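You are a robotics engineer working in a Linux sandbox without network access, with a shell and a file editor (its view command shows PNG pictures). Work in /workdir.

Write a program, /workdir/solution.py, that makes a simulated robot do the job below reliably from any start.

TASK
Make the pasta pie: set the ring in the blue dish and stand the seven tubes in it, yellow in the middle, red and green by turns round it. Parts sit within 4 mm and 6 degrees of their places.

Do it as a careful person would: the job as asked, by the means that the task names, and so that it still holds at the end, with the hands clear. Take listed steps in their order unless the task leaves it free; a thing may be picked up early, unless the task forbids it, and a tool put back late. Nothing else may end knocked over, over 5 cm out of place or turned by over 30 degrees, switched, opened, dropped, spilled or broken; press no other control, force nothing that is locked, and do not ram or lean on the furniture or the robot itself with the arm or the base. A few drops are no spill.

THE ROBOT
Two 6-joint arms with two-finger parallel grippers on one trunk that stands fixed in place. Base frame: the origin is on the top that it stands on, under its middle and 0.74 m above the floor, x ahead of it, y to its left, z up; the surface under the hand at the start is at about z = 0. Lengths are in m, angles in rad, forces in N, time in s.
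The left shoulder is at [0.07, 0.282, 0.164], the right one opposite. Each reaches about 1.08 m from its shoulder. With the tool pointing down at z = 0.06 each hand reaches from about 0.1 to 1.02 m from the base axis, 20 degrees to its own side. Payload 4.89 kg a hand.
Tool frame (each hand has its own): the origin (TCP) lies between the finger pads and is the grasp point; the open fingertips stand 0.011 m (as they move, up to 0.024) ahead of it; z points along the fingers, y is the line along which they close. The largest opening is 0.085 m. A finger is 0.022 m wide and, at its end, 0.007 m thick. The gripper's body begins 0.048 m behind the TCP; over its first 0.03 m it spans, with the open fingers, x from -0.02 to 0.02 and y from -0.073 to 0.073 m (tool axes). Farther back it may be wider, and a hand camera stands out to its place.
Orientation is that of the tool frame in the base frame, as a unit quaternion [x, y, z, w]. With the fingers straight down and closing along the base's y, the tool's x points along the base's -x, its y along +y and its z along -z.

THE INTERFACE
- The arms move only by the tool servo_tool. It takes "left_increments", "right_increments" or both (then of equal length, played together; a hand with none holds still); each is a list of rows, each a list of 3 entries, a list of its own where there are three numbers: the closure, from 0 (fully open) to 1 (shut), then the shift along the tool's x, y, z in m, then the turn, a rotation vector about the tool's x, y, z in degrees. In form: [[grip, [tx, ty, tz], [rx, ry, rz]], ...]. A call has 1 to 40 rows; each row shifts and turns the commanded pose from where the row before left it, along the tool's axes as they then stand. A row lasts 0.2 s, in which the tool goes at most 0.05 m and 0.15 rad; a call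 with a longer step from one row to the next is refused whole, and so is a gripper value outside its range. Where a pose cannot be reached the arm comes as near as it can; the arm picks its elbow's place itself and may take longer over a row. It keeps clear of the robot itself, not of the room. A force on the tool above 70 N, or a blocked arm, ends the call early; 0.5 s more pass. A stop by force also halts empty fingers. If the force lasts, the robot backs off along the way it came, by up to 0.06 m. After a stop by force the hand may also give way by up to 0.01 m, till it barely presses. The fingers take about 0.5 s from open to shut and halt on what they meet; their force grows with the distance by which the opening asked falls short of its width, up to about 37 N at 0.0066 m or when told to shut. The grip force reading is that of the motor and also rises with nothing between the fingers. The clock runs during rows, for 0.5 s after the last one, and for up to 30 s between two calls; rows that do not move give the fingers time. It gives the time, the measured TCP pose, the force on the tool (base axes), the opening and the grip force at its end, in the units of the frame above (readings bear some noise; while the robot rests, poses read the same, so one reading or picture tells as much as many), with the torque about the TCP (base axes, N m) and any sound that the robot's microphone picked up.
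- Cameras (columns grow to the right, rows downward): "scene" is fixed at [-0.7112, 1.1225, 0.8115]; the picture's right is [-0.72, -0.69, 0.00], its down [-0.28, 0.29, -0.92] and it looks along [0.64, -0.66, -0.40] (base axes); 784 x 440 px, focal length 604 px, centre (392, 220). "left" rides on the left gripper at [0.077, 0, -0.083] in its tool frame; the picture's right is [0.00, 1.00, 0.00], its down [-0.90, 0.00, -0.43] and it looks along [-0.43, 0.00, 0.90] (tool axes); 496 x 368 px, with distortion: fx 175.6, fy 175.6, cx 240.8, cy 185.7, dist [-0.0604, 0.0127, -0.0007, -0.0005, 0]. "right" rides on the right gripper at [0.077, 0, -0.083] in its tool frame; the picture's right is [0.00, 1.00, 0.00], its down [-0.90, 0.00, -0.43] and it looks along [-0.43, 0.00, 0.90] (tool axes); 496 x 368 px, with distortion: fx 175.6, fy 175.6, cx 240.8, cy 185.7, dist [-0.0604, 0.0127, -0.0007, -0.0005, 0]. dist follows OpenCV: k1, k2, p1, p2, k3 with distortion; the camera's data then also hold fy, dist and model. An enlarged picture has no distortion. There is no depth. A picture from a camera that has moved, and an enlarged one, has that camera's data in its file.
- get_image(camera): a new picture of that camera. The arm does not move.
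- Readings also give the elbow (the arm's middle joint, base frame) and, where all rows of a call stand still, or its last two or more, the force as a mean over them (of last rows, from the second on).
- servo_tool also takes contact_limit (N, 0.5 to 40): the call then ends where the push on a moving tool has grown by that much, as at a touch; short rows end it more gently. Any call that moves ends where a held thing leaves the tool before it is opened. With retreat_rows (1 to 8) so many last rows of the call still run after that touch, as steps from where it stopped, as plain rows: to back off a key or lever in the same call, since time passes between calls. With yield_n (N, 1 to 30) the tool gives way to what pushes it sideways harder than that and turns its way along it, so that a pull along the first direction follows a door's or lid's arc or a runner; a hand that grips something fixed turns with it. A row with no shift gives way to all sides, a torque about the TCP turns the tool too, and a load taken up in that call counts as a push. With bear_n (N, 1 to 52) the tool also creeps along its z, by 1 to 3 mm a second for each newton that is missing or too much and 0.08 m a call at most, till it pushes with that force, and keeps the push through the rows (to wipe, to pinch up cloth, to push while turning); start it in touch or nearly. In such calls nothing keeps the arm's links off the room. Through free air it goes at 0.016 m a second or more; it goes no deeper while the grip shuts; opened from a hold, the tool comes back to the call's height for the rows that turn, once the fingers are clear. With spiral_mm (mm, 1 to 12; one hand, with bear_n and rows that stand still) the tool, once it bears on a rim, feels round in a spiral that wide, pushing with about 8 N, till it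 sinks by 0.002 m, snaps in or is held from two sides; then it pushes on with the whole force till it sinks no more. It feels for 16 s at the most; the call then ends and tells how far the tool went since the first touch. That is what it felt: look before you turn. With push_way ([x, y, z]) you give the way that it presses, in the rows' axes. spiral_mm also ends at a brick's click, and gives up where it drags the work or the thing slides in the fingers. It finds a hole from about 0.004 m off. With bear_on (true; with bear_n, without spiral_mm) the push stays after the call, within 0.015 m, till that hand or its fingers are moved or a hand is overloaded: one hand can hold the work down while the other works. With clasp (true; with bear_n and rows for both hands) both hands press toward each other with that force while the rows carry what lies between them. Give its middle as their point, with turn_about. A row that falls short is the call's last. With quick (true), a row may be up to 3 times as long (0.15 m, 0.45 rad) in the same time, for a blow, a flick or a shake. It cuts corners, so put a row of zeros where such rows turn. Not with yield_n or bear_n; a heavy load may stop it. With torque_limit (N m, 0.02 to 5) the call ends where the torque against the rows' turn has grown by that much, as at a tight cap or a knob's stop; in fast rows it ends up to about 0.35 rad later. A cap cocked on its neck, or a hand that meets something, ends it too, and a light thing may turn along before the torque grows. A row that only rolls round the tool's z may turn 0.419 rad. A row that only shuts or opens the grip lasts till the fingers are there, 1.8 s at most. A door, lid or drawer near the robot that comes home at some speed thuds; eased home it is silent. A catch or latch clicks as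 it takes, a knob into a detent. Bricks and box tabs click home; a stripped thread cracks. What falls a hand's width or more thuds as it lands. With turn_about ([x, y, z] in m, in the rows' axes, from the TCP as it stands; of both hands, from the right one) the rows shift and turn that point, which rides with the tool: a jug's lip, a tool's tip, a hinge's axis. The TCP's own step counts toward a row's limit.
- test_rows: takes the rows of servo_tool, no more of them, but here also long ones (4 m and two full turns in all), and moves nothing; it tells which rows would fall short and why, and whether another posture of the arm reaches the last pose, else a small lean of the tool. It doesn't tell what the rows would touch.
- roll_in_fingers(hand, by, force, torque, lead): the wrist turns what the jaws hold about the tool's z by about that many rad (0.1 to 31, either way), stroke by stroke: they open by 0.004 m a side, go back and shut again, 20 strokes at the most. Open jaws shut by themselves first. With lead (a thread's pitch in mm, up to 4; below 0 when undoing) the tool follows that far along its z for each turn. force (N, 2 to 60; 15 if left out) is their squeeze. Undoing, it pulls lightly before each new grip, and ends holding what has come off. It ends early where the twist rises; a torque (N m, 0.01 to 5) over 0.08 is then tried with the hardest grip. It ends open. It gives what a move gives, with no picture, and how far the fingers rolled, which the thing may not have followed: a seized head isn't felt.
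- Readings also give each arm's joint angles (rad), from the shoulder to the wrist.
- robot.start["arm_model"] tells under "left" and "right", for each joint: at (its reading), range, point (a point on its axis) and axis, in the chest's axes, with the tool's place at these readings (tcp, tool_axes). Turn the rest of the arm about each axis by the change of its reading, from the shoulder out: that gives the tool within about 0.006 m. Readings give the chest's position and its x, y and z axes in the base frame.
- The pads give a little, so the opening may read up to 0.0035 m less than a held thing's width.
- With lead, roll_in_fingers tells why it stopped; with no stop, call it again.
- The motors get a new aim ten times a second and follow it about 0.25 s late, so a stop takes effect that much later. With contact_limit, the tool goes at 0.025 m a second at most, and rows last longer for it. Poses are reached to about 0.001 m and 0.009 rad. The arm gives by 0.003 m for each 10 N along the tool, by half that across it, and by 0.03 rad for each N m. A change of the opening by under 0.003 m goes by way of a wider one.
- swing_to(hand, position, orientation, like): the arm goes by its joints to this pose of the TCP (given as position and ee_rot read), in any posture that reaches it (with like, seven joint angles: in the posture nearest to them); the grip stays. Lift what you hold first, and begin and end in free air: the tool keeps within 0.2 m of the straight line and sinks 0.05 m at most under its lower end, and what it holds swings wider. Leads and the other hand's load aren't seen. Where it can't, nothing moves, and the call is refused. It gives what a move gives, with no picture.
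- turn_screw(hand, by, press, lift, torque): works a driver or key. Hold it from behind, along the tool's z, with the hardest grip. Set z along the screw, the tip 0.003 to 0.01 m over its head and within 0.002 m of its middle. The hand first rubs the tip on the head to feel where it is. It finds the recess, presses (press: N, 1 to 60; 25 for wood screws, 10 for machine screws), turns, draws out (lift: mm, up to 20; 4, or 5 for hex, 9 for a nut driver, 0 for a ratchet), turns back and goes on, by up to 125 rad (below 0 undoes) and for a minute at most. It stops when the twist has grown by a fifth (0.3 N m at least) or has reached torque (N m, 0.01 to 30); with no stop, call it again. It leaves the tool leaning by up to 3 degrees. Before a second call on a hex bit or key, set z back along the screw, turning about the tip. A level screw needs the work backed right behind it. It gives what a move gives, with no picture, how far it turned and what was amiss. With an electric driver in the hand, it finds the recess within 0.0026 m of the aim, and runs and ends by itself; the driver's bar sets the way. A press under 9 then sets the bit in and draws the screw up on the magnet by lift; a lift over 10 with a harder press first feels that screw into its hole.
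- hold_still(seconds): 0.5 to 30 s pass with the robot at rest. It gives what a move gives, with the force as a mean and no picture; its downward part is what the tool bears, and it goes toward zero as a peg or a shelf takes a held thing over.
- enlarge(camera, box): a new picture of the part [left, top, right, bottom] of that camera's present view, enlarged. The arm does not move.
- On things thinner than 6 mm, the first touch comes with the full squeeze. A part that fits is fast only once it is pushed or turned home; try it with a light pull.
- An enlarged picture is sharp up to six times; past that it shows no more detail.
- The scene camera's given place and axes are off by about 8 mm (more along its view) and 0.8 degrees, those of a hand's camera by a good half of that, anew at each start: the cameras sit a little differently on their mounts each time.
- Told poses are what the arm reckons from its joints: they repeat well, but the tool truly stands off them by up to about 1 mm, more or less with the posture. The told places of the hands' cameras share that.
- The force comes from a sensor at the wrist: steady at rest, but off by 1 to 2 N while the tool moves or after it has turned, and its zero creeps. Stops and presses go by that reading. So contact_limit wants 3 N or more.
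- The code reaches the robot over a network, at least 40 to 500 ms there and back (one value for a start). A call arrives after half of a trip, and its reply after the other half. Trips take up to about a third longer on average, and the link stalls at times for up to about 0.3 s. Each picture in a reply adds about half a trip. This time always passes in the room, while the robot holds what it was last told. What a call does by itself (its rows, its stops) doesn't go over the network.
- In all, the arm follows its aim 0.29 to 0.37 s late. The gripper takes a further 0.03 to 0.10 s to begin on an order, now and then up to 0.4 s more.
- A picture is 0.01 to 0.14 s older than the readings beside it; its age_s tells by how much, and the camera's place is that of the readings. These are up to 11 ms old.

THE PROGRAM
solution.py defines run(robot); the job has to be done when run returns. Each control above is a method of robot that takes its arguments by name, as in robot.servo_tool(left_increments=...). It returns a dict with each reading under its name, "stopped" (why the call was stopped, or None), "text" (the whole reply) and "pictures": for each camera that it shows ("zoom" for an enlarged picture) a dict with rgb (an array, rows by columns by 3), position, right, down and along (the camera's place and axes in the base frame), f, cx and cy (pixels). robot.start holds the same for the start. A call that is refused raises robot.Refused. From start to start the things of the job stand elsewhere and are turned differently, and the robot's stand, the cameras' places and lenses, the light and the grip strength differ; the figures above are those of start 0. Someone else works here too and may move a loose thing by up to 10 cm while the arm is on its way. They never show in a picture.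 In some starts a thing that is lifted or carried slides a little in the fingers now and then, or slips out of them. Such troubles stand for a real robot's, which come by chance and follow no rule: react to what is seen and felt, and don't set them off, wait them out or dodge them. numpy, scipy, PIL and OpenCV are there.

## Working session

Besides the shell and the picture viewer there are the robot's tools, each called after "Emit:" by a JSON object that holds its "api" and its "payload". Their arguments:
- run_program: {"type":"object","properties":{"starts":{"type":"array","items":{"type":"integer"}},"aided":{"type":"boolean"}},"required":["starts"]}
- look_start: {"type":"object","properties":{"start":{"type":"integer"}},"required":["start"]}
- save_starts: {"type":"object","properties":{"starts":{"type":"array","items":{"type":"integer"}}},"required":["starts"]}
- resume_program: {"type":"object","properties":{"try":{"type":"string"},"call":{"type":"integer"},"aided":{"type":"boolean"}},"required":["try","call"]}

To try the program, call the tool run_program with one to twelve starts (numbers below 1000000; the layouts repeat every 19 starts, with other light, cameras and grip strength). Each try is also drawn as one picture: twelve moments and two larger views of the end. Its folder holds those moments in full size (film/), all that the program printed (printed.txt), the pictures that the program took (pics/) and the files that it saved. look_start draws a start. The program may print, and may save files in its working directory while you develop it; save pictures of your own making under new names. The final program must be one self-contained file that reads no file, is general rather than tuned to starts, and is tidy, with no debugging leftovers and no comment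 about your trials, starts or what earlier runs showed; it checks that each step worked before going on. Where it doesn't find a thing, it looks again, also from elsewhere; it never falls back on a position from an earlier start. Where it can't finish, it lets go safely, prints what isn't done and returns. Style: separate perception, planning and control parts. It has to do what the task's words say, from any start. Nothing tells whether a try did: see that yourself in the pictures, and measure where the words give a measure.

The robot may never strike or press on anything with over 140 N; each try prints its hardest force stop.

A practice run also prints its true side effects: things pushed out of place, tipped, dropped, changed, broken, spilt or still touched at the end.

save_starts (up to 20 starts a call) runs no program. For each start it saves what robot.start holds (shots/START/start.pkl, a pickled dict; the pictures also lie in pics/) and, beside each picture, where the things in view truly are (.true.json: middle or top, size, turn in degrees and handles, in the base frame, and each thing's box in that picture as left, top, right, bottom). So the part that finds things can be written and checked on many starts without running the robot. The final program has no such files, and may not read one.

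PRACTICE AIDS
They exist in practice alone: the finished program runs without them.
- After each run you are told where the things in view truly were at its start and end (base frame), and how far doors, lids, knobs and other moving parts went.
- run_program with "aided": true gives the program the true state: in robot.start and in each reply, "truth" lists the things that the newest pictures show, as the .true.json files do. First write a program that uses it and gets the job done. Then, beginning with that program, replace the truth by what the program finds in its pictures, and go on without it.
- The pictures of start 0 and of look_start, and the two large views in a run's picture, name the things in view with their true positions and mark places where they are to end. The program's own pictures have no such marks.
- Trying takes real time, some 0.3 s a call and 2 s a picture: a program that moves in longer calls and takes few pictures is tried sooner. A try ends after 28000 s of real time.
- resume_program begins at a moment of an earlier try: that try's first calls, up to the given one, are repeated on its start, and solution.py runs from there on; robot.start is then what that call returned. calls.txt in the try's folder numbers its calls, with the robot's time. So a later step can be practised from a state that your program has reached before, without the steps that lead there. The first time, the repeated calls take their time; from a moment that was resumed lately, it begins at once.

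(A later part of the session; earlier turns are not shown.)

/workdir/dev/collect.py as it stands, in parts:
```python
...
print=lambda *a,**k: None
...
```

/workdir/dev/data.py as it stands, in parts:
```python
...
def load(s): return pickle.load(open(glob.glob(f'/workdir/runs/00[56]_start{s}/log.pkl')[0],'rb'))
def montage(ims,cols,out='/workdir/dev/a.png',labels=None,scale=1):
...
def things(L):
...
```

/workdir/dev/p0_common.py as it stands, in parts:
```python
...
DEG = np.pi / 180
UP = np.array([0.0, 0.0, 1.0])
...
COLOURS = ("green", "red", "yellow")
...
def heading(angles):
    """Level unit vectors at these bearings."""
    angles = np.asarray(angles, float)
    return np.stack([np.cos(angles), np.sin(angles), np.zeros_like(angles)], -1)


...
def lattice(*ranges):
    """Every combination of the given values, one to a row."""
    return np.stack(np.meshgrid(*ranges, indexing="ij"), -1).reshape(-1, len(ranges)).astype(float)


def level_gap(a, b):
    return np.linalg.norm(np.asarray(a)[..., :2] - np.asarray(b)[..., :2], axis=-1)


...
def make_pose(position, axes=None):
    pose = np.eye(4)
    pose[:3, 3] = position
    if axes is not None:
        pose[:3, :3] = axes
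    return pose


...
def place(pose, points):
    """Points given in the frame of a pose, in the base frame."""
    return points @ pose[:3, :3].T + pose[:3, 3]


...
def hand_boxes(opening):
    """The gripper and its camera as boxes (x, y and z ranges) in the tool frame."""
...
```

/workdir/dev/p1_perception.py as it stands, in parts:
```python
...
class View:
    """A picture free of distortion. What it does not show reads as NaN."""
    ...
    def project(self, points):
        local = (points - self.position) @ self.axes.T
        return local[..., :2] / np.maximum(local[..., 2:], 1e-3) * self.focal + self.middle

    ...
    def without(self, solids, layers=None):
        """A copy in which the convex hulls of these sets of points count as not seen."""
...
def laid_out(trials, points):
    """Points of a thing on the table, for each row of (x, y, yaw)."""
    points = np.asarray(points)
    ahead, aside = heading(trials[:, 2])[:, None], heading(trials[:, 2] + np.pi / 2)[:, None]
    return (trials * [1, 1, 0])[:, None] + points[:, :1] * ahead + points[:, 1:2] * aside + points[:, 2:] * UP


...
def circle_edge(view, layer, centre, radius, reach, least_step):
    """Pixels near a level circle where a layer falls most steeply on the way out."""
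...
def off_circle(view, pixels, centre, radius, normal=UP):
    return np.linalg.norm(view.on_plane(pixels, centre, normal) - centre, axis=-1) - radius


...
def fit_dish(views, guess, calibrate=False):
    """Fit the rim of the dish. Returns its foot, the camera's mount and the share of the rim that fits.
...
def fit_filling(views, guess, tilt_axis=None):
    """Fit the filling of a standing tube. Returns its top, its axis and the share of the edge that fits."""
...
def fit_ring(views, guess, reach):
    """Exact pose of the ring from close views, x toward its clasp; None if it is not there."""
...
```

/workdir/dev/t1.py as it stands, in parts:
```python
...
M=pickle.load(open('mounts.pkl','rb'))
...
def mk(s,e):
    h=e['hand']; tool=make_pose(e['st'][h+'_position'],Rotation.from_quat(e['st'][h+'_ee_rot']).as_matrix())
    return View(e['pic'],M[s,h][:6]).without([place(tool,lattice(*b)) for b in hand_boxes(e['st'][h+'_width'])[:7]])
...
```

View /workdir/dev/a.png

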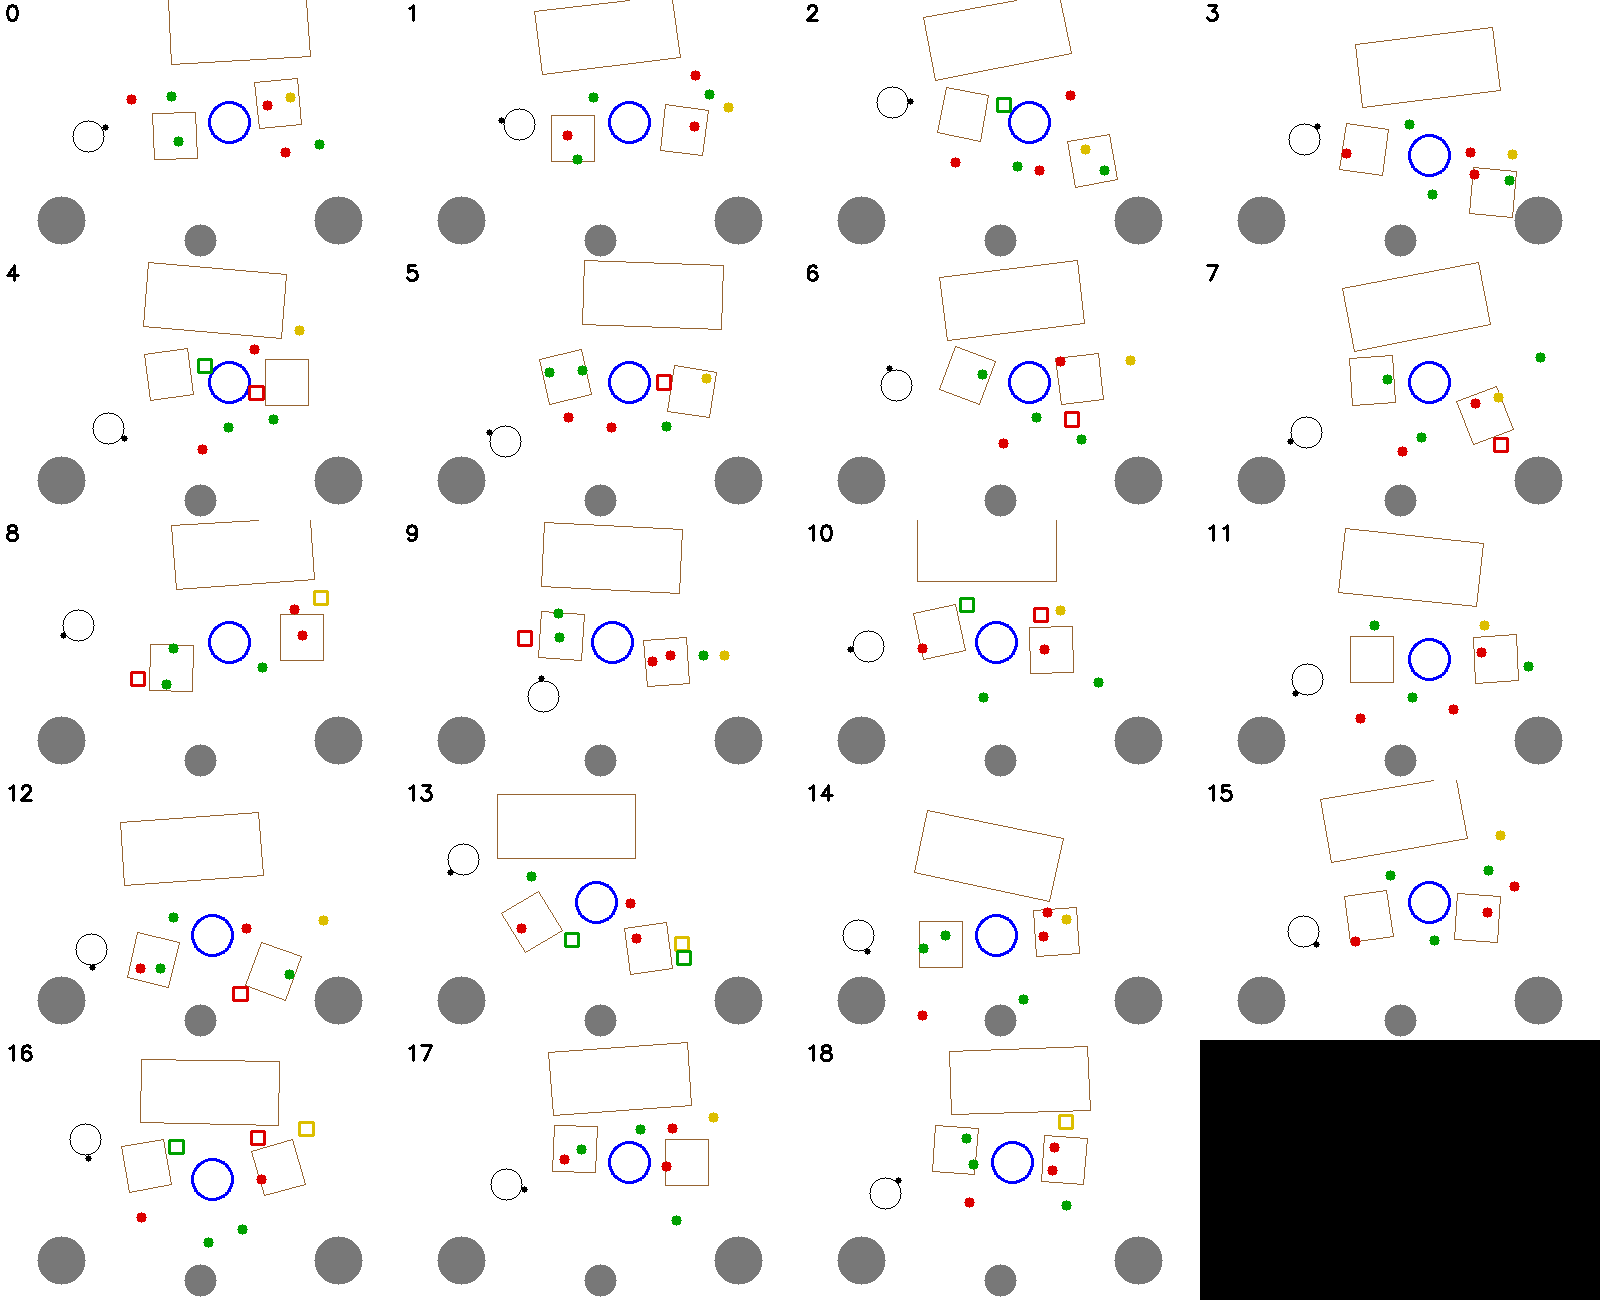

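```bash
cd /workdir/dev && cat > t2.py <<'E'
from t1 import *
ims=[];lab=[]
for s in range(19):
    L=load(s); W=things(L)
    for h in ('left','right'):
        V=[View(e['pic'],np.zeros(6)).without([place(make_pose(e['st'][h+'_position'],Rotation.from_quat(e['st'][h+'_ee_rot']).as_matrix()),lattice(*b)) for b in hand_boxes(.085)[:7]]) for e in L if e['tag']=='cal' and e['hand']==h]
        t=time.time(); foot,m,share=fit_dish(V,np.array(W['dish']['centre'])+[.008,-.006,0],True)
        print(s,h,'%.2f'%share,(foot-W['dish']['centre'])[:2]*1000,(m-M[s,h][:6])*1000,'%.1fs'%(time.time()-t))
    for e in L:
        if e['tag']=='ring':
            v=mk(s,e); g=np.array(W['ring']['centre'])*[1,1,0]; t=time.time()
            p=fit_ring([v],g+[.004,-.006,0],.012)
            if p is None: print('   ring none')
            else: print('   ring %.2f'%p[3,0],(p[:2,3]-g[:2])*1000,'%.1f'%((np.degrees(np.arctan2(p[1,0],p[0,0]))-W['ring']['yaw']+180)%360-180),'%.1fs'%(time.time()-t))
            ims.append(e['pic']['rgb']);lab.append(s)
montage(ims,4,labels=lab,scale=.75)
E
OMP_NUM_THREADS=1 python3 t2.py
```

```text
0 left 0.88 [ 0.4 -0.1] [ 0.1 -0.  -0.  -0.1 -0.3 -0.1] 0.1s
0 right 0.84 [0.4 0.4] [ 0.   0.  -0.   0.1 -0.  -0. ] 0.1s
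1 left 0.79 [0.2 0.3] [-0.  -0.   0.  -0.   0.1 -0.2] 0.1s
1 right 0.84 [1.4 0.5] [-0.  -0.  -0.  -0.   0.1 -0.4] 0.1s
   ring 0.81 [-2.  -5.7] -1.5 0.0s
2 left 0.81 [ 0.3 -0.4] [-0.1  0.1 -0.1  0.2  0.3 -0.3] 0.1s
2 right 0.88 [-0.  -0.5] [ 0.   0.  -0.   0.1 -0.  -0.2] 0.1s
   ring 0.81 [-1.3  6.5] 1.0 0.0s
3 left 0.81 [-0.1  0. ] [-0.  -0.  -0.  -0.1  0.1 -0.3] 0.1s
3 right 0.78 [-0.9 -0.1] [ 0.  -0.  -0.  -0.  -0.2 -0.4] 0.1s
4 left 0.81 [ 0.1 -0. ] [-0.  -0.  -0.  -0.1  0.  -0.2] 0.1s
4 right 0.85 [-0.1  0.9] [-0.  -0.  -0.  -0.1  0.1 -0.2] 0.1s
5 left 0.79 [0.3 0.3] [-0.   0.  -0.  -0.   0.1 -0.3] 0.1s
5 right 0.82 [-0.5 -0.1] [ 0.   0.  -0.   0.  -0.1  0. ] 0.1s
6 left 0.80 [ 0.2 -0.3] [ 0.  -0.  -0.  -0.  -0.  -0.2] 0.1s
6 right 0.89 [-0.1  0.6] [ 0.  -0.  -0.  -0.1 -0.  -0.5] 0.1s
   ring 0.73 [-5.9 -1.6] -1.5 0.0s
7 left 0.76 [0.3 0.6] [-0.1 -0.  -0.  -0.1  0.3 -0.6] 0.1s
7 right 0.78 [-0.2  0.3] [-0.  -0.  -0.  -0.1  0.2 -0.2] 0.1s
8 left 0.89 [ 0.2 -0.2] [ 0.   0.  -0.   0.1 -0.1 -0. ] 0.1s
8 right 0.81 [-0.9  0.4] [-0.   0.  -0.   0.   0.2 -0.4] 0.1s
   ring 0.69 [ 2.2 -3.9] -0.5 0.0s
9 left 0.81 [0.5 0.1] [ 0.1 -0.   0.  -0.2 -0.3  0. ] 0.1s
9 right 0.82 [ 0.2 -0.4] [-0.  -0.  -0.  -0.2  0.  -0.2] 0.1s
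10 left 0.79 [ 0.7 -0.6] [ 0.  -0.  -0.  -0.1 -0.1  0.1] 0.1s
10 right 0.81 [-1.   0.1] [-0.  -0.  -0.   0.   0.1 -0.1] 0.1s
11 left 0.83 [-0.3  0.5] [ 0.   0.  -0.   0.   0.1 -0.3] 0.1s
11 right 0.81 [0.8 0.7] [ 0.  -0.  -0.  -0.1 -0.1 -0.3] 0.1s
12 left 0.89 [ 0.7 -0.6] [ 0.1  0.  -0.  -0.  -0.4 -0. ] 0.1s
12 right 0.81 [-0.   0.5] [-0.   0.  -0.  -0.   0.  -0.1] 0.1s
13 left 0.82 [1.  0.2] [ 0.   0.  -0.   0.  -0.1 -0.4] 0.1s
13 right 0.76 [ 0.6 -0.3] [ 0.  -0.  -0.  -0.1 -0.  -0.3] 0.1s
14 left 0.93 [0.4 0.1] [-0.  -0.  -0.  -0.1  0.2 -0.3] 0.1s
14 right 0.99 [-0.8 -0. ] [-0.   0.  -0.   0.1  0.1 -0.2] 0.1s
15 left 0.82 [-0.2 -0.4] [-0.  -0.  -0.  -0.1  0.2  0.1] 0.1s
15 right 0.88 [-0.8 -0.4] [ 0.   0.  -0.   0.1 -0.1 -0.3] 0.1s
16 left 0.83 [-0.2 -0.3] [ 0.  -0.  -0.  -0.2 -0.2  0.2] 0.1s
16 right 0.81 [-0.6 -0.7] [-0.  -0.  -0.  -0.1  0.1 -0.4] 0.1s
17 left 0.82 [ 0.3 -0.2] [-0.   0.   0.   0.   0.1 -0.2] 0.1s
17 right 0.79 [-0.4  0.6] [-0.  -0.  -0.  -0.1  0.1 -0.4] 0.1s
18 left 0.81 [-0.2  0.5] [-0.  -0.   0.  -0.2  0.1 -0.2] 0.1s
18 right 0.82 [0.6 0. ] [ 0.  -0.  -0.  -0.1 -0.  -0.1] 0.1s
```

View /workdir/dev/a.png

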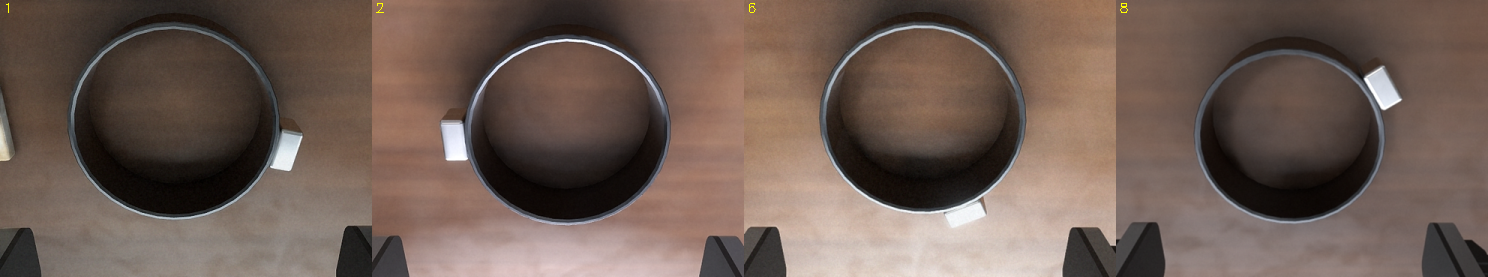

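```bash
cd /workdir/dev && cat > t3.py <<'E'
from t1 import *
R=[];T=[]
for s in range(19):
    L=load(s); W=things(L)
    for e in L:
        if e['tag']=='ring':
            v=mk(s,e); a=W['ring']['yaw']*DEG; g=np.array(W['ring']['centre'])*[1,1,0]-.0063*heading(a)
            p=fit_ring([v],g,.005); print(s,(p[:2,3]-g[:2])*1000); R.append((v,p[:3,3],a,e))
        if e['tag']=='tube':
            p=np.array(e['st'][e['hand']+'_position']); t=min(W['tubes'],key=lambda t:level_gap(t['centre'],p))
            if t['tilt']==0: T.append((s,mk(s,e),np.array(t['centre'])+UP*.024,t['colour'],np.r_[M[s,e['hand']][6:]-W['dish']['centre'][:2],0],e))
ims=[]
for z in (.034,.030,.027,.024):
  for v,c,a,e in R:
    g=lattice(np.arange(.04,.07,.00015),np.arange(-.018,.018,.00015),[z]); n=len(np.arange(.04,.07,.00015))
    px=v.project(laid_out(np.array([[c[0],c[1],a]]),g)[0]).reshape(n,-1,2).astype(np.float32)
    im=cv2.remap(e['pic']['rgb'],px[...,0],px[...,1],cv2.INTER_LINEAR)
    for y in(-.01,0,.01): im[:,int((y+.018)/.00015)]=(0,255,0)
    for x in(.05,.06): im[int((x-.04)/.00015)]=(0,255,0)
    ims.append(im)
montage(ims,4)
out=[]
for s,v,top,col,off,e in T:
    px=circle_edge(v,'blue level',top+off,.0125,.002,5)
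    f=least_squares(lambda x:off_circle(v,px,np.r_[x[:2],top[2]],x[2])*1e3,np.r_[top[:2],.0125],loss='cauchy',f_scale=.3)
    a,b,c=fit_filling([v],top+[.002,-.002,0])
    out.append(np.r_[(f.x[:2]-top[:2]-off[:2])*1000,f.x[2]*1000,np.std(f.fun),len(px),(a-top-off)*1000,c])
out=np.array(out); np.set_printoptions(precision=2)
for c in COLOURS:
    k=[t[3]==c for t in T]; print(c,sum(k),out[k].mean(0),out[k].std(0),out[k].min(0),sep='\n')
E
OMP_NUM_THREADS=1 python3 t3.py
```

```text
1 [-0.8  0.4]
2 [-1.2  0.2]
6 [-0.2  1. ]
8 [-1.2  1.4]
green
28
[ -0.53  -0.08  12.45   0.13 120.    -0.4   -0.08   0.63   1.  ]
[0.29 0.32 0.03 0.02 0.   0.38 0.32 0.43 0.  ]
[ -1.01  -0.75  12.4    0.11 120.    -1.1   -0.75  -0.21   1.  ]
red
31
[ -0.61  -0.05  12.45   0.12 120.    -0.46  -0.05   0.6    1.  ]
[0.31 0.4  0.02 0.01 0.   0.35 0.4  0.28 0.  ]
[ -1.18  -0.73  12.42   0.11 120.    -1.39  -0.73   0.06   1.  ]
yellow
6
[ -0.48  -0.09  12.4    0.15 120.    -0.1   -0.1    0.12   1.  ]
[0.32 0.39 0.01 0.04 0.   0.35 0.39 0.19 0.  ]
[ -1.02  -0.54  12.39   0.12 120.    -0.74  -0.55  -0.13   1.  ]
```

View /workdir/dev/a.png

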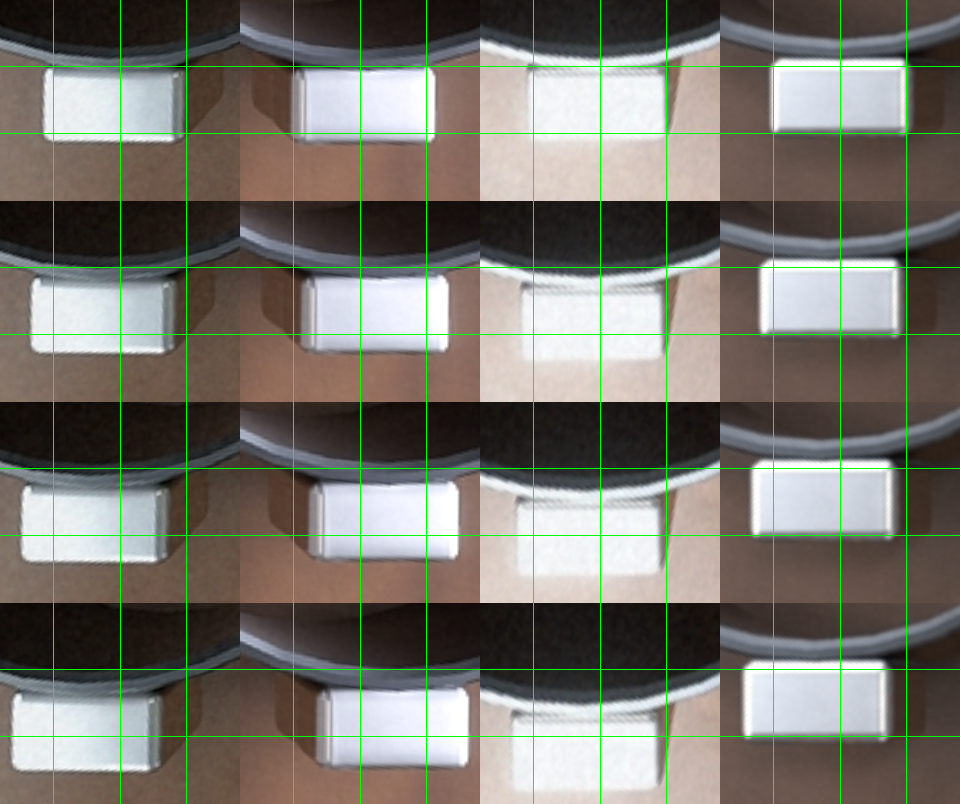

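```bash
cd /workdir/dev && cat >> t3.py <<'E'
prof=[]
for s,v,top,col,off,e in T:
    px=circle_edge(v,'blue level',top+off,.0125,.002,5)
    prof.append(off_circle(v,px,top+off,0)*1000)
print(np.mean(prof,0).reshape(24,5).mean(1))
montage([cv2.resize(t[5]['pic']['rgb'][80:200,190:310],None,fx=2.5,fy=2.5) for t in T[::8]][:8],4)
E
OMP_NUM_THREADS=1 python3 t3.py | tail -2
```

```text
[ -1.02  -0.54  12.39   0.12 120.    -0.74  -0.55  -0.13   1.  ]
[11.87 11.9  11.96 12.03 12.14 12.27 12.41 12.58 12.73 12.84 12.92 12.95 12.96 12.97 12.93 12.88 12.76 12.61 12.43 12.28 12.14 12.03 11.95 11.89]
```

View /workdir/dev/a.png

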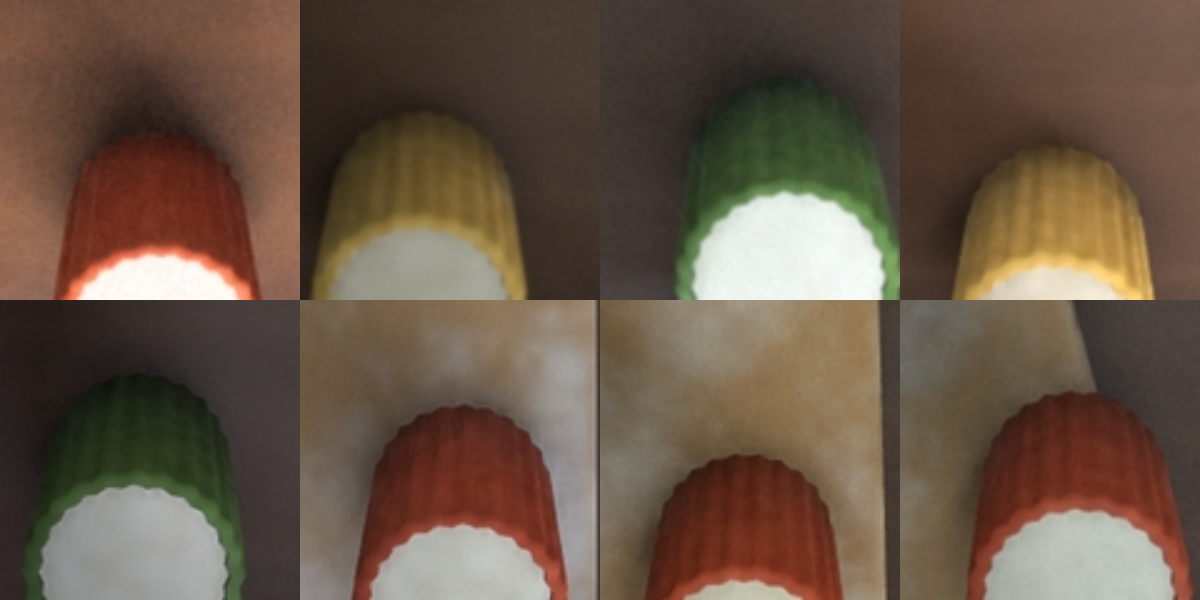

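```bash
cd /workdir && ls runs/007_start10 runs/007_start10/* | head -50; head -c 900 runs/007_start10/calls.txt; echo; head -c 2500 runs/007_start10/printed.txt; echo; grep -i -h "stop" runs/00[34]*/printed.txt | head; python3 - <<'E'
import pickle,numpy as np
for s in (0,5,9,14):
    d=pickle.load(open(f'shots/{s}/start.pkl','rb')); print(d['chest position'],d['chest axes'],d['arm_model']['left']['point'][0],d['left_position'],d['right_position'],list(d['pictures']['left'].keys()))
E
```

```text
runs/007_start10/calls.txt
runs/007_start10/film.png
runs/007_start10/log.pkl
runs/007_start10/out.txt
runs/007_start10/printed.txt
runs/007_start10/solution.py

runs/007_start10:
calls.txt
film
film.png
log.pkl
out.txt
pics
printed.txt
solution.py

runs/007_start10/film:
00_0s.png
01_8s.png
02_14s.png
03_19s.png
04_25s.png
05_30s.png
06_36s.png
07_42s.png
08_48s.png
09_54s.png
10_60s.png
11_62s.png

runs/007_start10/pics:
000_left.json
000_left.png
000_right.json
000_right.png
000_scene.json
000_scene.png
007_zoom.json
007_zoom.png
008_zoom.json
008_zoom.png
010_zoom.json
010_zoom.png
011_zoom.json
011_zoom.png
1 0.9 s servo_tool
2 1.9 s servo_tool
3 3.6 s servo_tool
4 5.0 s servo_tool
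5 7.5 s servo_tool
6 7.6 s enlarge
7 7.7 s enlarge
8 11.3 s servo_tool
9 11.3 s enlarge
10 11.4 s enlarge
11 13.9 s servo_tool
12 13.9 s test_rows
13 14.0 s test_rows
14 15.9 s servo_tool
15 18.3 s servo_tool
16 19.4 s servo_tool
17 20.6 s servo_tool
18 21.7 s servo_tool
19 22.9 s servo_tool
20 24.0 s servo_tool
21 25.1 s servo_tool
22 26.3 s servo_tool
23 27.4 s servo_tool
24 30.4 s servo_tool
25 31.5 s servo_tool
26 32.7 s servo_tool
27 33.8 s servo_tool
28 35.0 s servo_tool
29 36.1 s servo_tool
30 37.3 s servo_tool
31 38.4 s servo_tool
32 39.5 s servo_tool
33 42.5 s servo_tool
34 43.6 s servo_tool
35 44.8 s servo_tool
36 45.9 s servo_tool
37 47.1 s servo_tool
38 48.2 s servo_tool
39 49.4 s servo_tool
40 50.5 s servo_tool
41 51.6 s servo_tool
42 53.1 s servo_tool
43 54.2 s servo_tool
44 55.4 s servo_tool
45 56.

dict_keys(['stopped', 'text', '4.40 times; it has an f, cx and cy of its own', 'truth', 'pictures']) 4.40 times; it has an f, cx and cy of its own {'position': array([0.1059, 0.0273, 1.0061]), 'right': array([-0.0539, -0.9985,  0.    ]), 'down': array([-0.9502,  0.0513, -0.3073]), 'along': array([ 0.3069, -0.0166, -0.9516]), 'f': 2456.7, 'cx': 554.8, 'cy': 968.0, 'age_s': 0.018, 'rgb': (440, 784, 3)}
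dict_keys(['stopped', 'text', '4.40 times; it has an f, cx and cy of its own', 'truth', 'pictures']) 4.40 times; it has an f, cx and cy of its own {'position': array([0.1059, 0.0273, 1.0061]), 'right': array([-0.0539, -0.9985,  0.    ]), 'down': array([-0.9502,  0.0513, -0.3073]), 'along': array([ 0.3069, -0.0166, -0.9516]), 'f': 2456.7, 'cx': 4.8, 'cy': 968.0, 'age_s': 0.021, 'rgb': (440, 784, 3)}
dict_keys(['stopped', 'text', '4.40 times; it has an f, cx and cy of its own', 'truth', 'pictures']) 4.40 times; it has an f, cx and cy of its own {'position': array([0.1059, 0.0273, 1.0061]), 'right': array([-0.0539, -0.9985,  0.    ]), 'down': array([-0.9502,  0.0513, -0.3073]), 'along': array([ 0.3069, -0.0166, -0.9516]), 'f': 2456.7, 'cx': 510.8, 'cy': 572.0, 'age_s': 0.037, 'rgb': (440, 784, 3)}
dict_keys(['stopped', 'text', '4.40 times; it has an f, cx and cy of its own', 'truth', 'pictures']) 4.40 times; it has an f, cx and cy of its own {'position': array([0.1059, 0.0273, 1.0061]), 'right': array([-0.0539, -0.9985,  0.    ]), 'down': array([-0.9502,  0.0513, -0.3073]), 'along': array([ 0.3069, -0.0166, -0.9516]), 'f': 2456.7, 'cx': -17.2, 'cy': 616.0, 'age_s': 0.039, 'rgb': (440, 784, 3)}
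dict_keys(['stopped', 'text', '5.50 times; it has an f, cx and cy of its own', 'truth', 'pictures']) 5.50 times; it has an f, cx and cy of its own {'position': array([0.1059, 0.0273, 1.0061]), 'right': array([-0.0539, -0.9985,  0.    ]), 'down': array([-0.9502,  0.0513, -0.3073]), 'along': array([ 0.3069, -0.0166, -0.9516]), 'f': 3070.9, 'cx': 100.5, 'cy': 55.0, 'age_s': 0.041, 'rgb': (440, 784, 3)}
dict_keys(['stopped', 'text', '5.87 times; it has an f, cx and cy of its own', 'truth', 'pictures']) 5.87 times; it has an f, cx and cy of its own {'position': array([0.1059, 0.0273, 1.0061]), 'right': array([-0.0539, -0.9985,  0.    ]), 'down': array([-0.9502,  0.0513, -0.3073]), 'along': array([ 0.3069, -0.0166, -0.9516]), 'f': 3275.7, 'cx': 1283.7, 'cy': -234.7, 'age_s': 0.034, 'rgb': (440, 784, 3)}
dict_keys(['stopped', 'text', '7.33 times; it has an f, cx and cy of its own', 'truth', 'pictures']) 7.33 times; it has an f, cx and cy of its own {'position': array([0.1059, 0.0273, 1.0061]), 'right': array([-0.0539, -0.9985,  0.    ]), 'down': array([-0.9502,  0.0513, -0.3073]), 'along': array([ 0.3069, -0.0166, -0.9516]), 'f': 4094.6, 'cx': 590.0, 'cy': 73.3, 'age_s': 0.016, 'rgb': (440, 784, 3)}
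dict_keys(['stopped', 'text', '4.90 times; it has an f, cx and cy of its own', 'truth', 'pictures']) 4.90 times; it has an f, cx and cy of its own {'position': array([0.1059, 0.0273, 1.0061]), 'right': array([-0.0539, -0.9985,  0.    ]), 'down': array([-0.9502,  0.0513, -0.3073]), 'along': array([ 0.3069, -0.0166, -0.9516]), 'f': 2735.9, 'cx': -235.2, 'cy': 367.0, 'age_s': 0.032, 'rgb': (440, 784, 3)}
dict_keys(['stopped', 'text', '0.93 times; it has an f, cx and cy of its own', 'truth', 'pictures']) 0.93 times; it has an f, cx and cy of its own {'position': array([0.5851, 0.2632, 0.3317]), 'right': array([-6.e-04,  1.e+00, -4.e-04]), 'down': array([9.025e-01, 8.000e-04, 4.306e-01]), 'along': array([ 4.306e-01, -2.000e-04, -9.025e-01]), 'f': 162.9, 'cx': 240.0, 'cy': 185.3, 'age_s': 0.027, 'rgb': (369, 496, 3)}
dict_keys(['stopped', 'text', '1.74 times; it has an f, cx and cy of its own', 'truth', 'pictures']) 1.74 times; it has an f, cx and cy of its own {'position': array([0.5851, 0.2632, 0.3317]), 'right': array([-6.e-04,  1.e+00, -4.e-04]), 'down': array([9.025e-01, 8.000e-04, 4.307e-01]), 'along': array([ 4.307e-01, -2.000e-04, -9.025e-01]), 'f': 306.2, 'cx': 249.1, 'cy': 63.4, 'age_s': 0.029, 'rgb': (369, 496, 3)}
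[0.0001, 0.0, 0.164] [[1.0, 0.0, 0.0], [0.0, 1.0, 0.0], [0.0, 0.0, 1.0]] [0.06, 0.42, 0.0] [0.6786, 0.3294, 0.2758] [0.6676, -0.2789, 0.284] ['position', 'right', 'down', 'along', 'f', 'cx', 'cy', 'fy', 'dist', 'model', 'age_s', 'rgb']
[-0.0001, -0.0001, 0.1641] [[1.0, 0.0, 0.0], [0.0, 1.0, 0.0], [0.0, 0.0, 1.0]] [0.06, 0.42, 0.0] [0.7007, 0.3361, 0.2467] [0.536, -0.1653, 0.2578] ['position', 'right', 'down', 'along', 'f', 'cx', 'cy', 'fy', 'dist', 'model', 'age_s', 'rgb']
[0.0, 0.0001, 0.1639] [[1.0, 0.0, 0.0], [0.0, 1.0, 0.0], [0.0, 0.0, 1.0]] [0.06, 0.42, 0.0] [0.6888, 0.3168, 0.24] [0.5676, -0.3363, 0.3272] ['position', 'right', 'down', 'along', 'f', 'cx', 'cy', 'fy', 'dist', 'model', 'age_s', 'rgb']
[0.0, 0.0, 0.164] [[1.0, 0.0, 0.0], [0.0, 1.0, 0.0], [0.0, 0.0, 1.0]] [0.06, 0.42, 0.0] [0.5551, 0.4518, 0.2658] [0.4729, -0.0395, 0.2589] ['position', 'right', 'down', 'along', 'f', 'cx', 'cy', 'fy', 'dist', 'model', 'age_s', 'rgb']
```

```bash
cd /workdir && python3 - <<'E'
import sys; sys.path.insert(0,'dev')
from data import *
L=load(14)
ims=[e['pic']['rgb'] for e in L if e['tag'] in('park','mid')]+[cv2.resize(cv2.imread(f'shots/{s}/pics/000_scene.png')[:,:,::-1],(496,278)) for s in (14,7)]
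montage(ims,3)
E
```

```text
(no output)
```

View /workdir/dev/a.png

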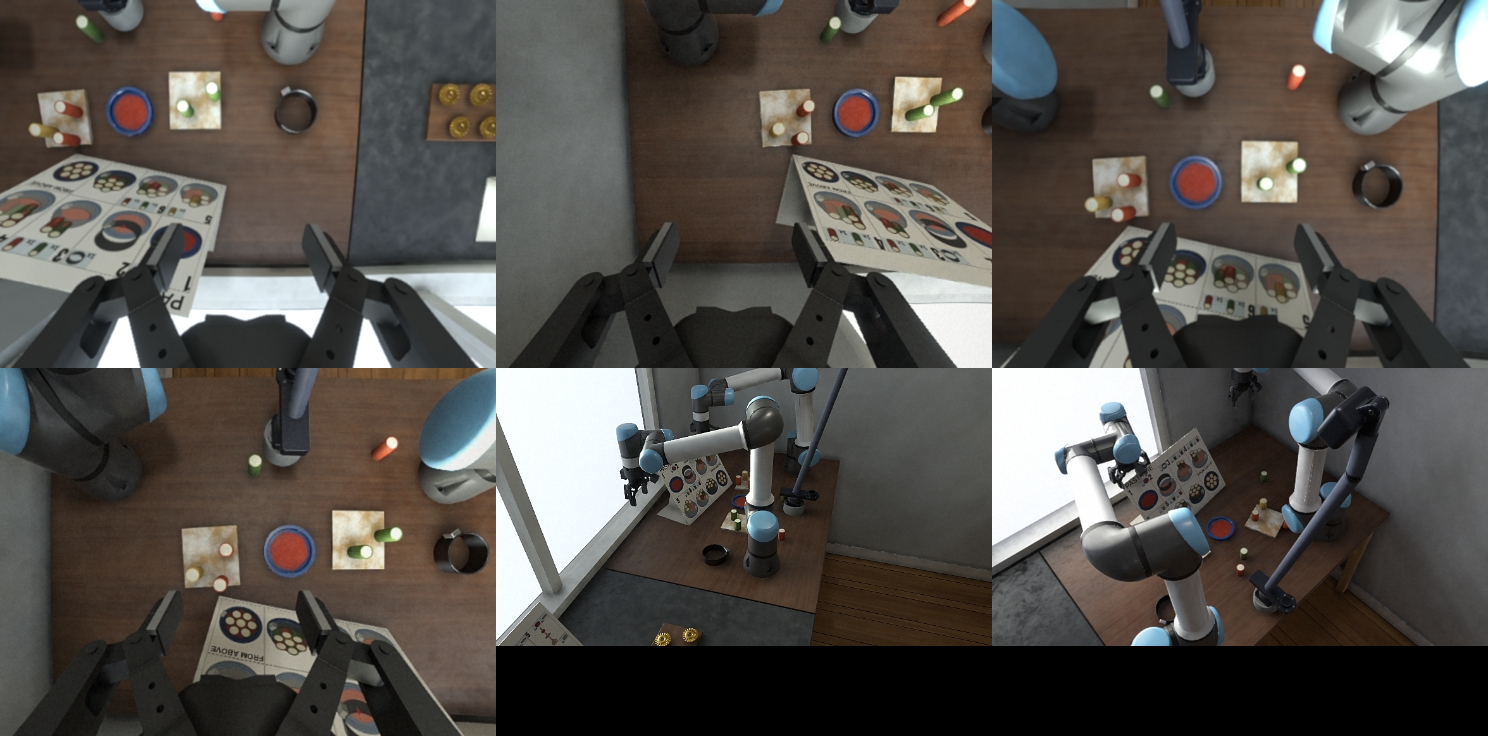

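```bash
cd /workdir && cat runs/007_start10/out.txt | cut -c1-1500 | tail -12; grep -h "STOP" -r runs/*/printed.txt | head -5; grep -h -i "fall short" -r runs/*/printed.txt | cut -c1-500 | head -6
```

```text
-0.009 [-0.6  0.4  0.5] [-0.21 -0.14 -0.07] [-0.5  0.2  0.5]
-0.03 [-0.4  0.2 -0.1] [ 0.16  0.04 -0.07] [-0.5  0.4 -0.1]

0 [ 0.2 -0.1  0.2] [-0.18  0.18 -0.09] [-0.  -0.3  0.2]
0 [ 0.1 -0.1  0.1] [-0.18 -0.18  0.28] [ 0.2 -0.3  0.1]
0 [ 0.2 -0.2  0.1] [ 0.11 -0.04 -0.09] [ 0.2 -0.1  0.1]
0 [ 0.3 -0.1  0.1] [ 0.11 -0.04 -0.09] [ 0.3 -0.   0.1]
-0.003 [ 0.2  0.2 -0.7] [ 0.11 -0.04 -0.09] [ 0.2  0.3 -0.7]
-0.006 [-0.8 -0.2  0.3] [-0.06  0.51  0.38] [-1.4 -0.3  0.3]
-0.009 [0.1 0.4 0.4] [-0.29 -0.14 -0.09] [0.2 0.1 0.4]
-0.03 [ 0.5 -0.1 -0.6] [ 0.18  0.18 -0.09] [ 0.3  0.1 -0.6]

  STOP stopped in row 10 (left hand): the force on the tool changed by as much as was asked; the commanded pose now lies on the row's line, as far along as the tool got
  STOP stopped in row 10 (left hand): the force on the tool changed by as much as was asked; the commanded pose now lies on the row's line, as far along as the tool got
  STOP stopped in row 11 (left hand): the force on the tool changed by as much as was asked; the commanded pose now lies on the row's line, as far along as the tool got
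  STOP stopped in row 12 (left hand): the force on the tool changed by as much as was asked; the commanded pose now lies on the row's line, as far along as the tool got
  STOP stopped in row 16 (left hand): the force on the tool changed by as much as was asked; the commanded pose now lies on the row's line, as far along as the tool got
{'stopped': None, 'text': "left hand would fall short: row 3 (row 3: the arm would meet the robot's body; short by 0.404 m and 0.0 rad; no clear posture reaches the last pose from here)", 'left hand would fall short': "row 3 (row 3: the arm would meet the robot's body; short by 0.404 m and 0.0 rad; no clear posture reaches the last pose from here)", 'truth': [{'name': 'baking ring', 'centre': [0.289, 0.282, 0.017], 'size': [0.112, 0.099, 0.034], 'yaw': -106.0, 'tilt': 0, 'foot_top_z': [0.0, 0.03
```

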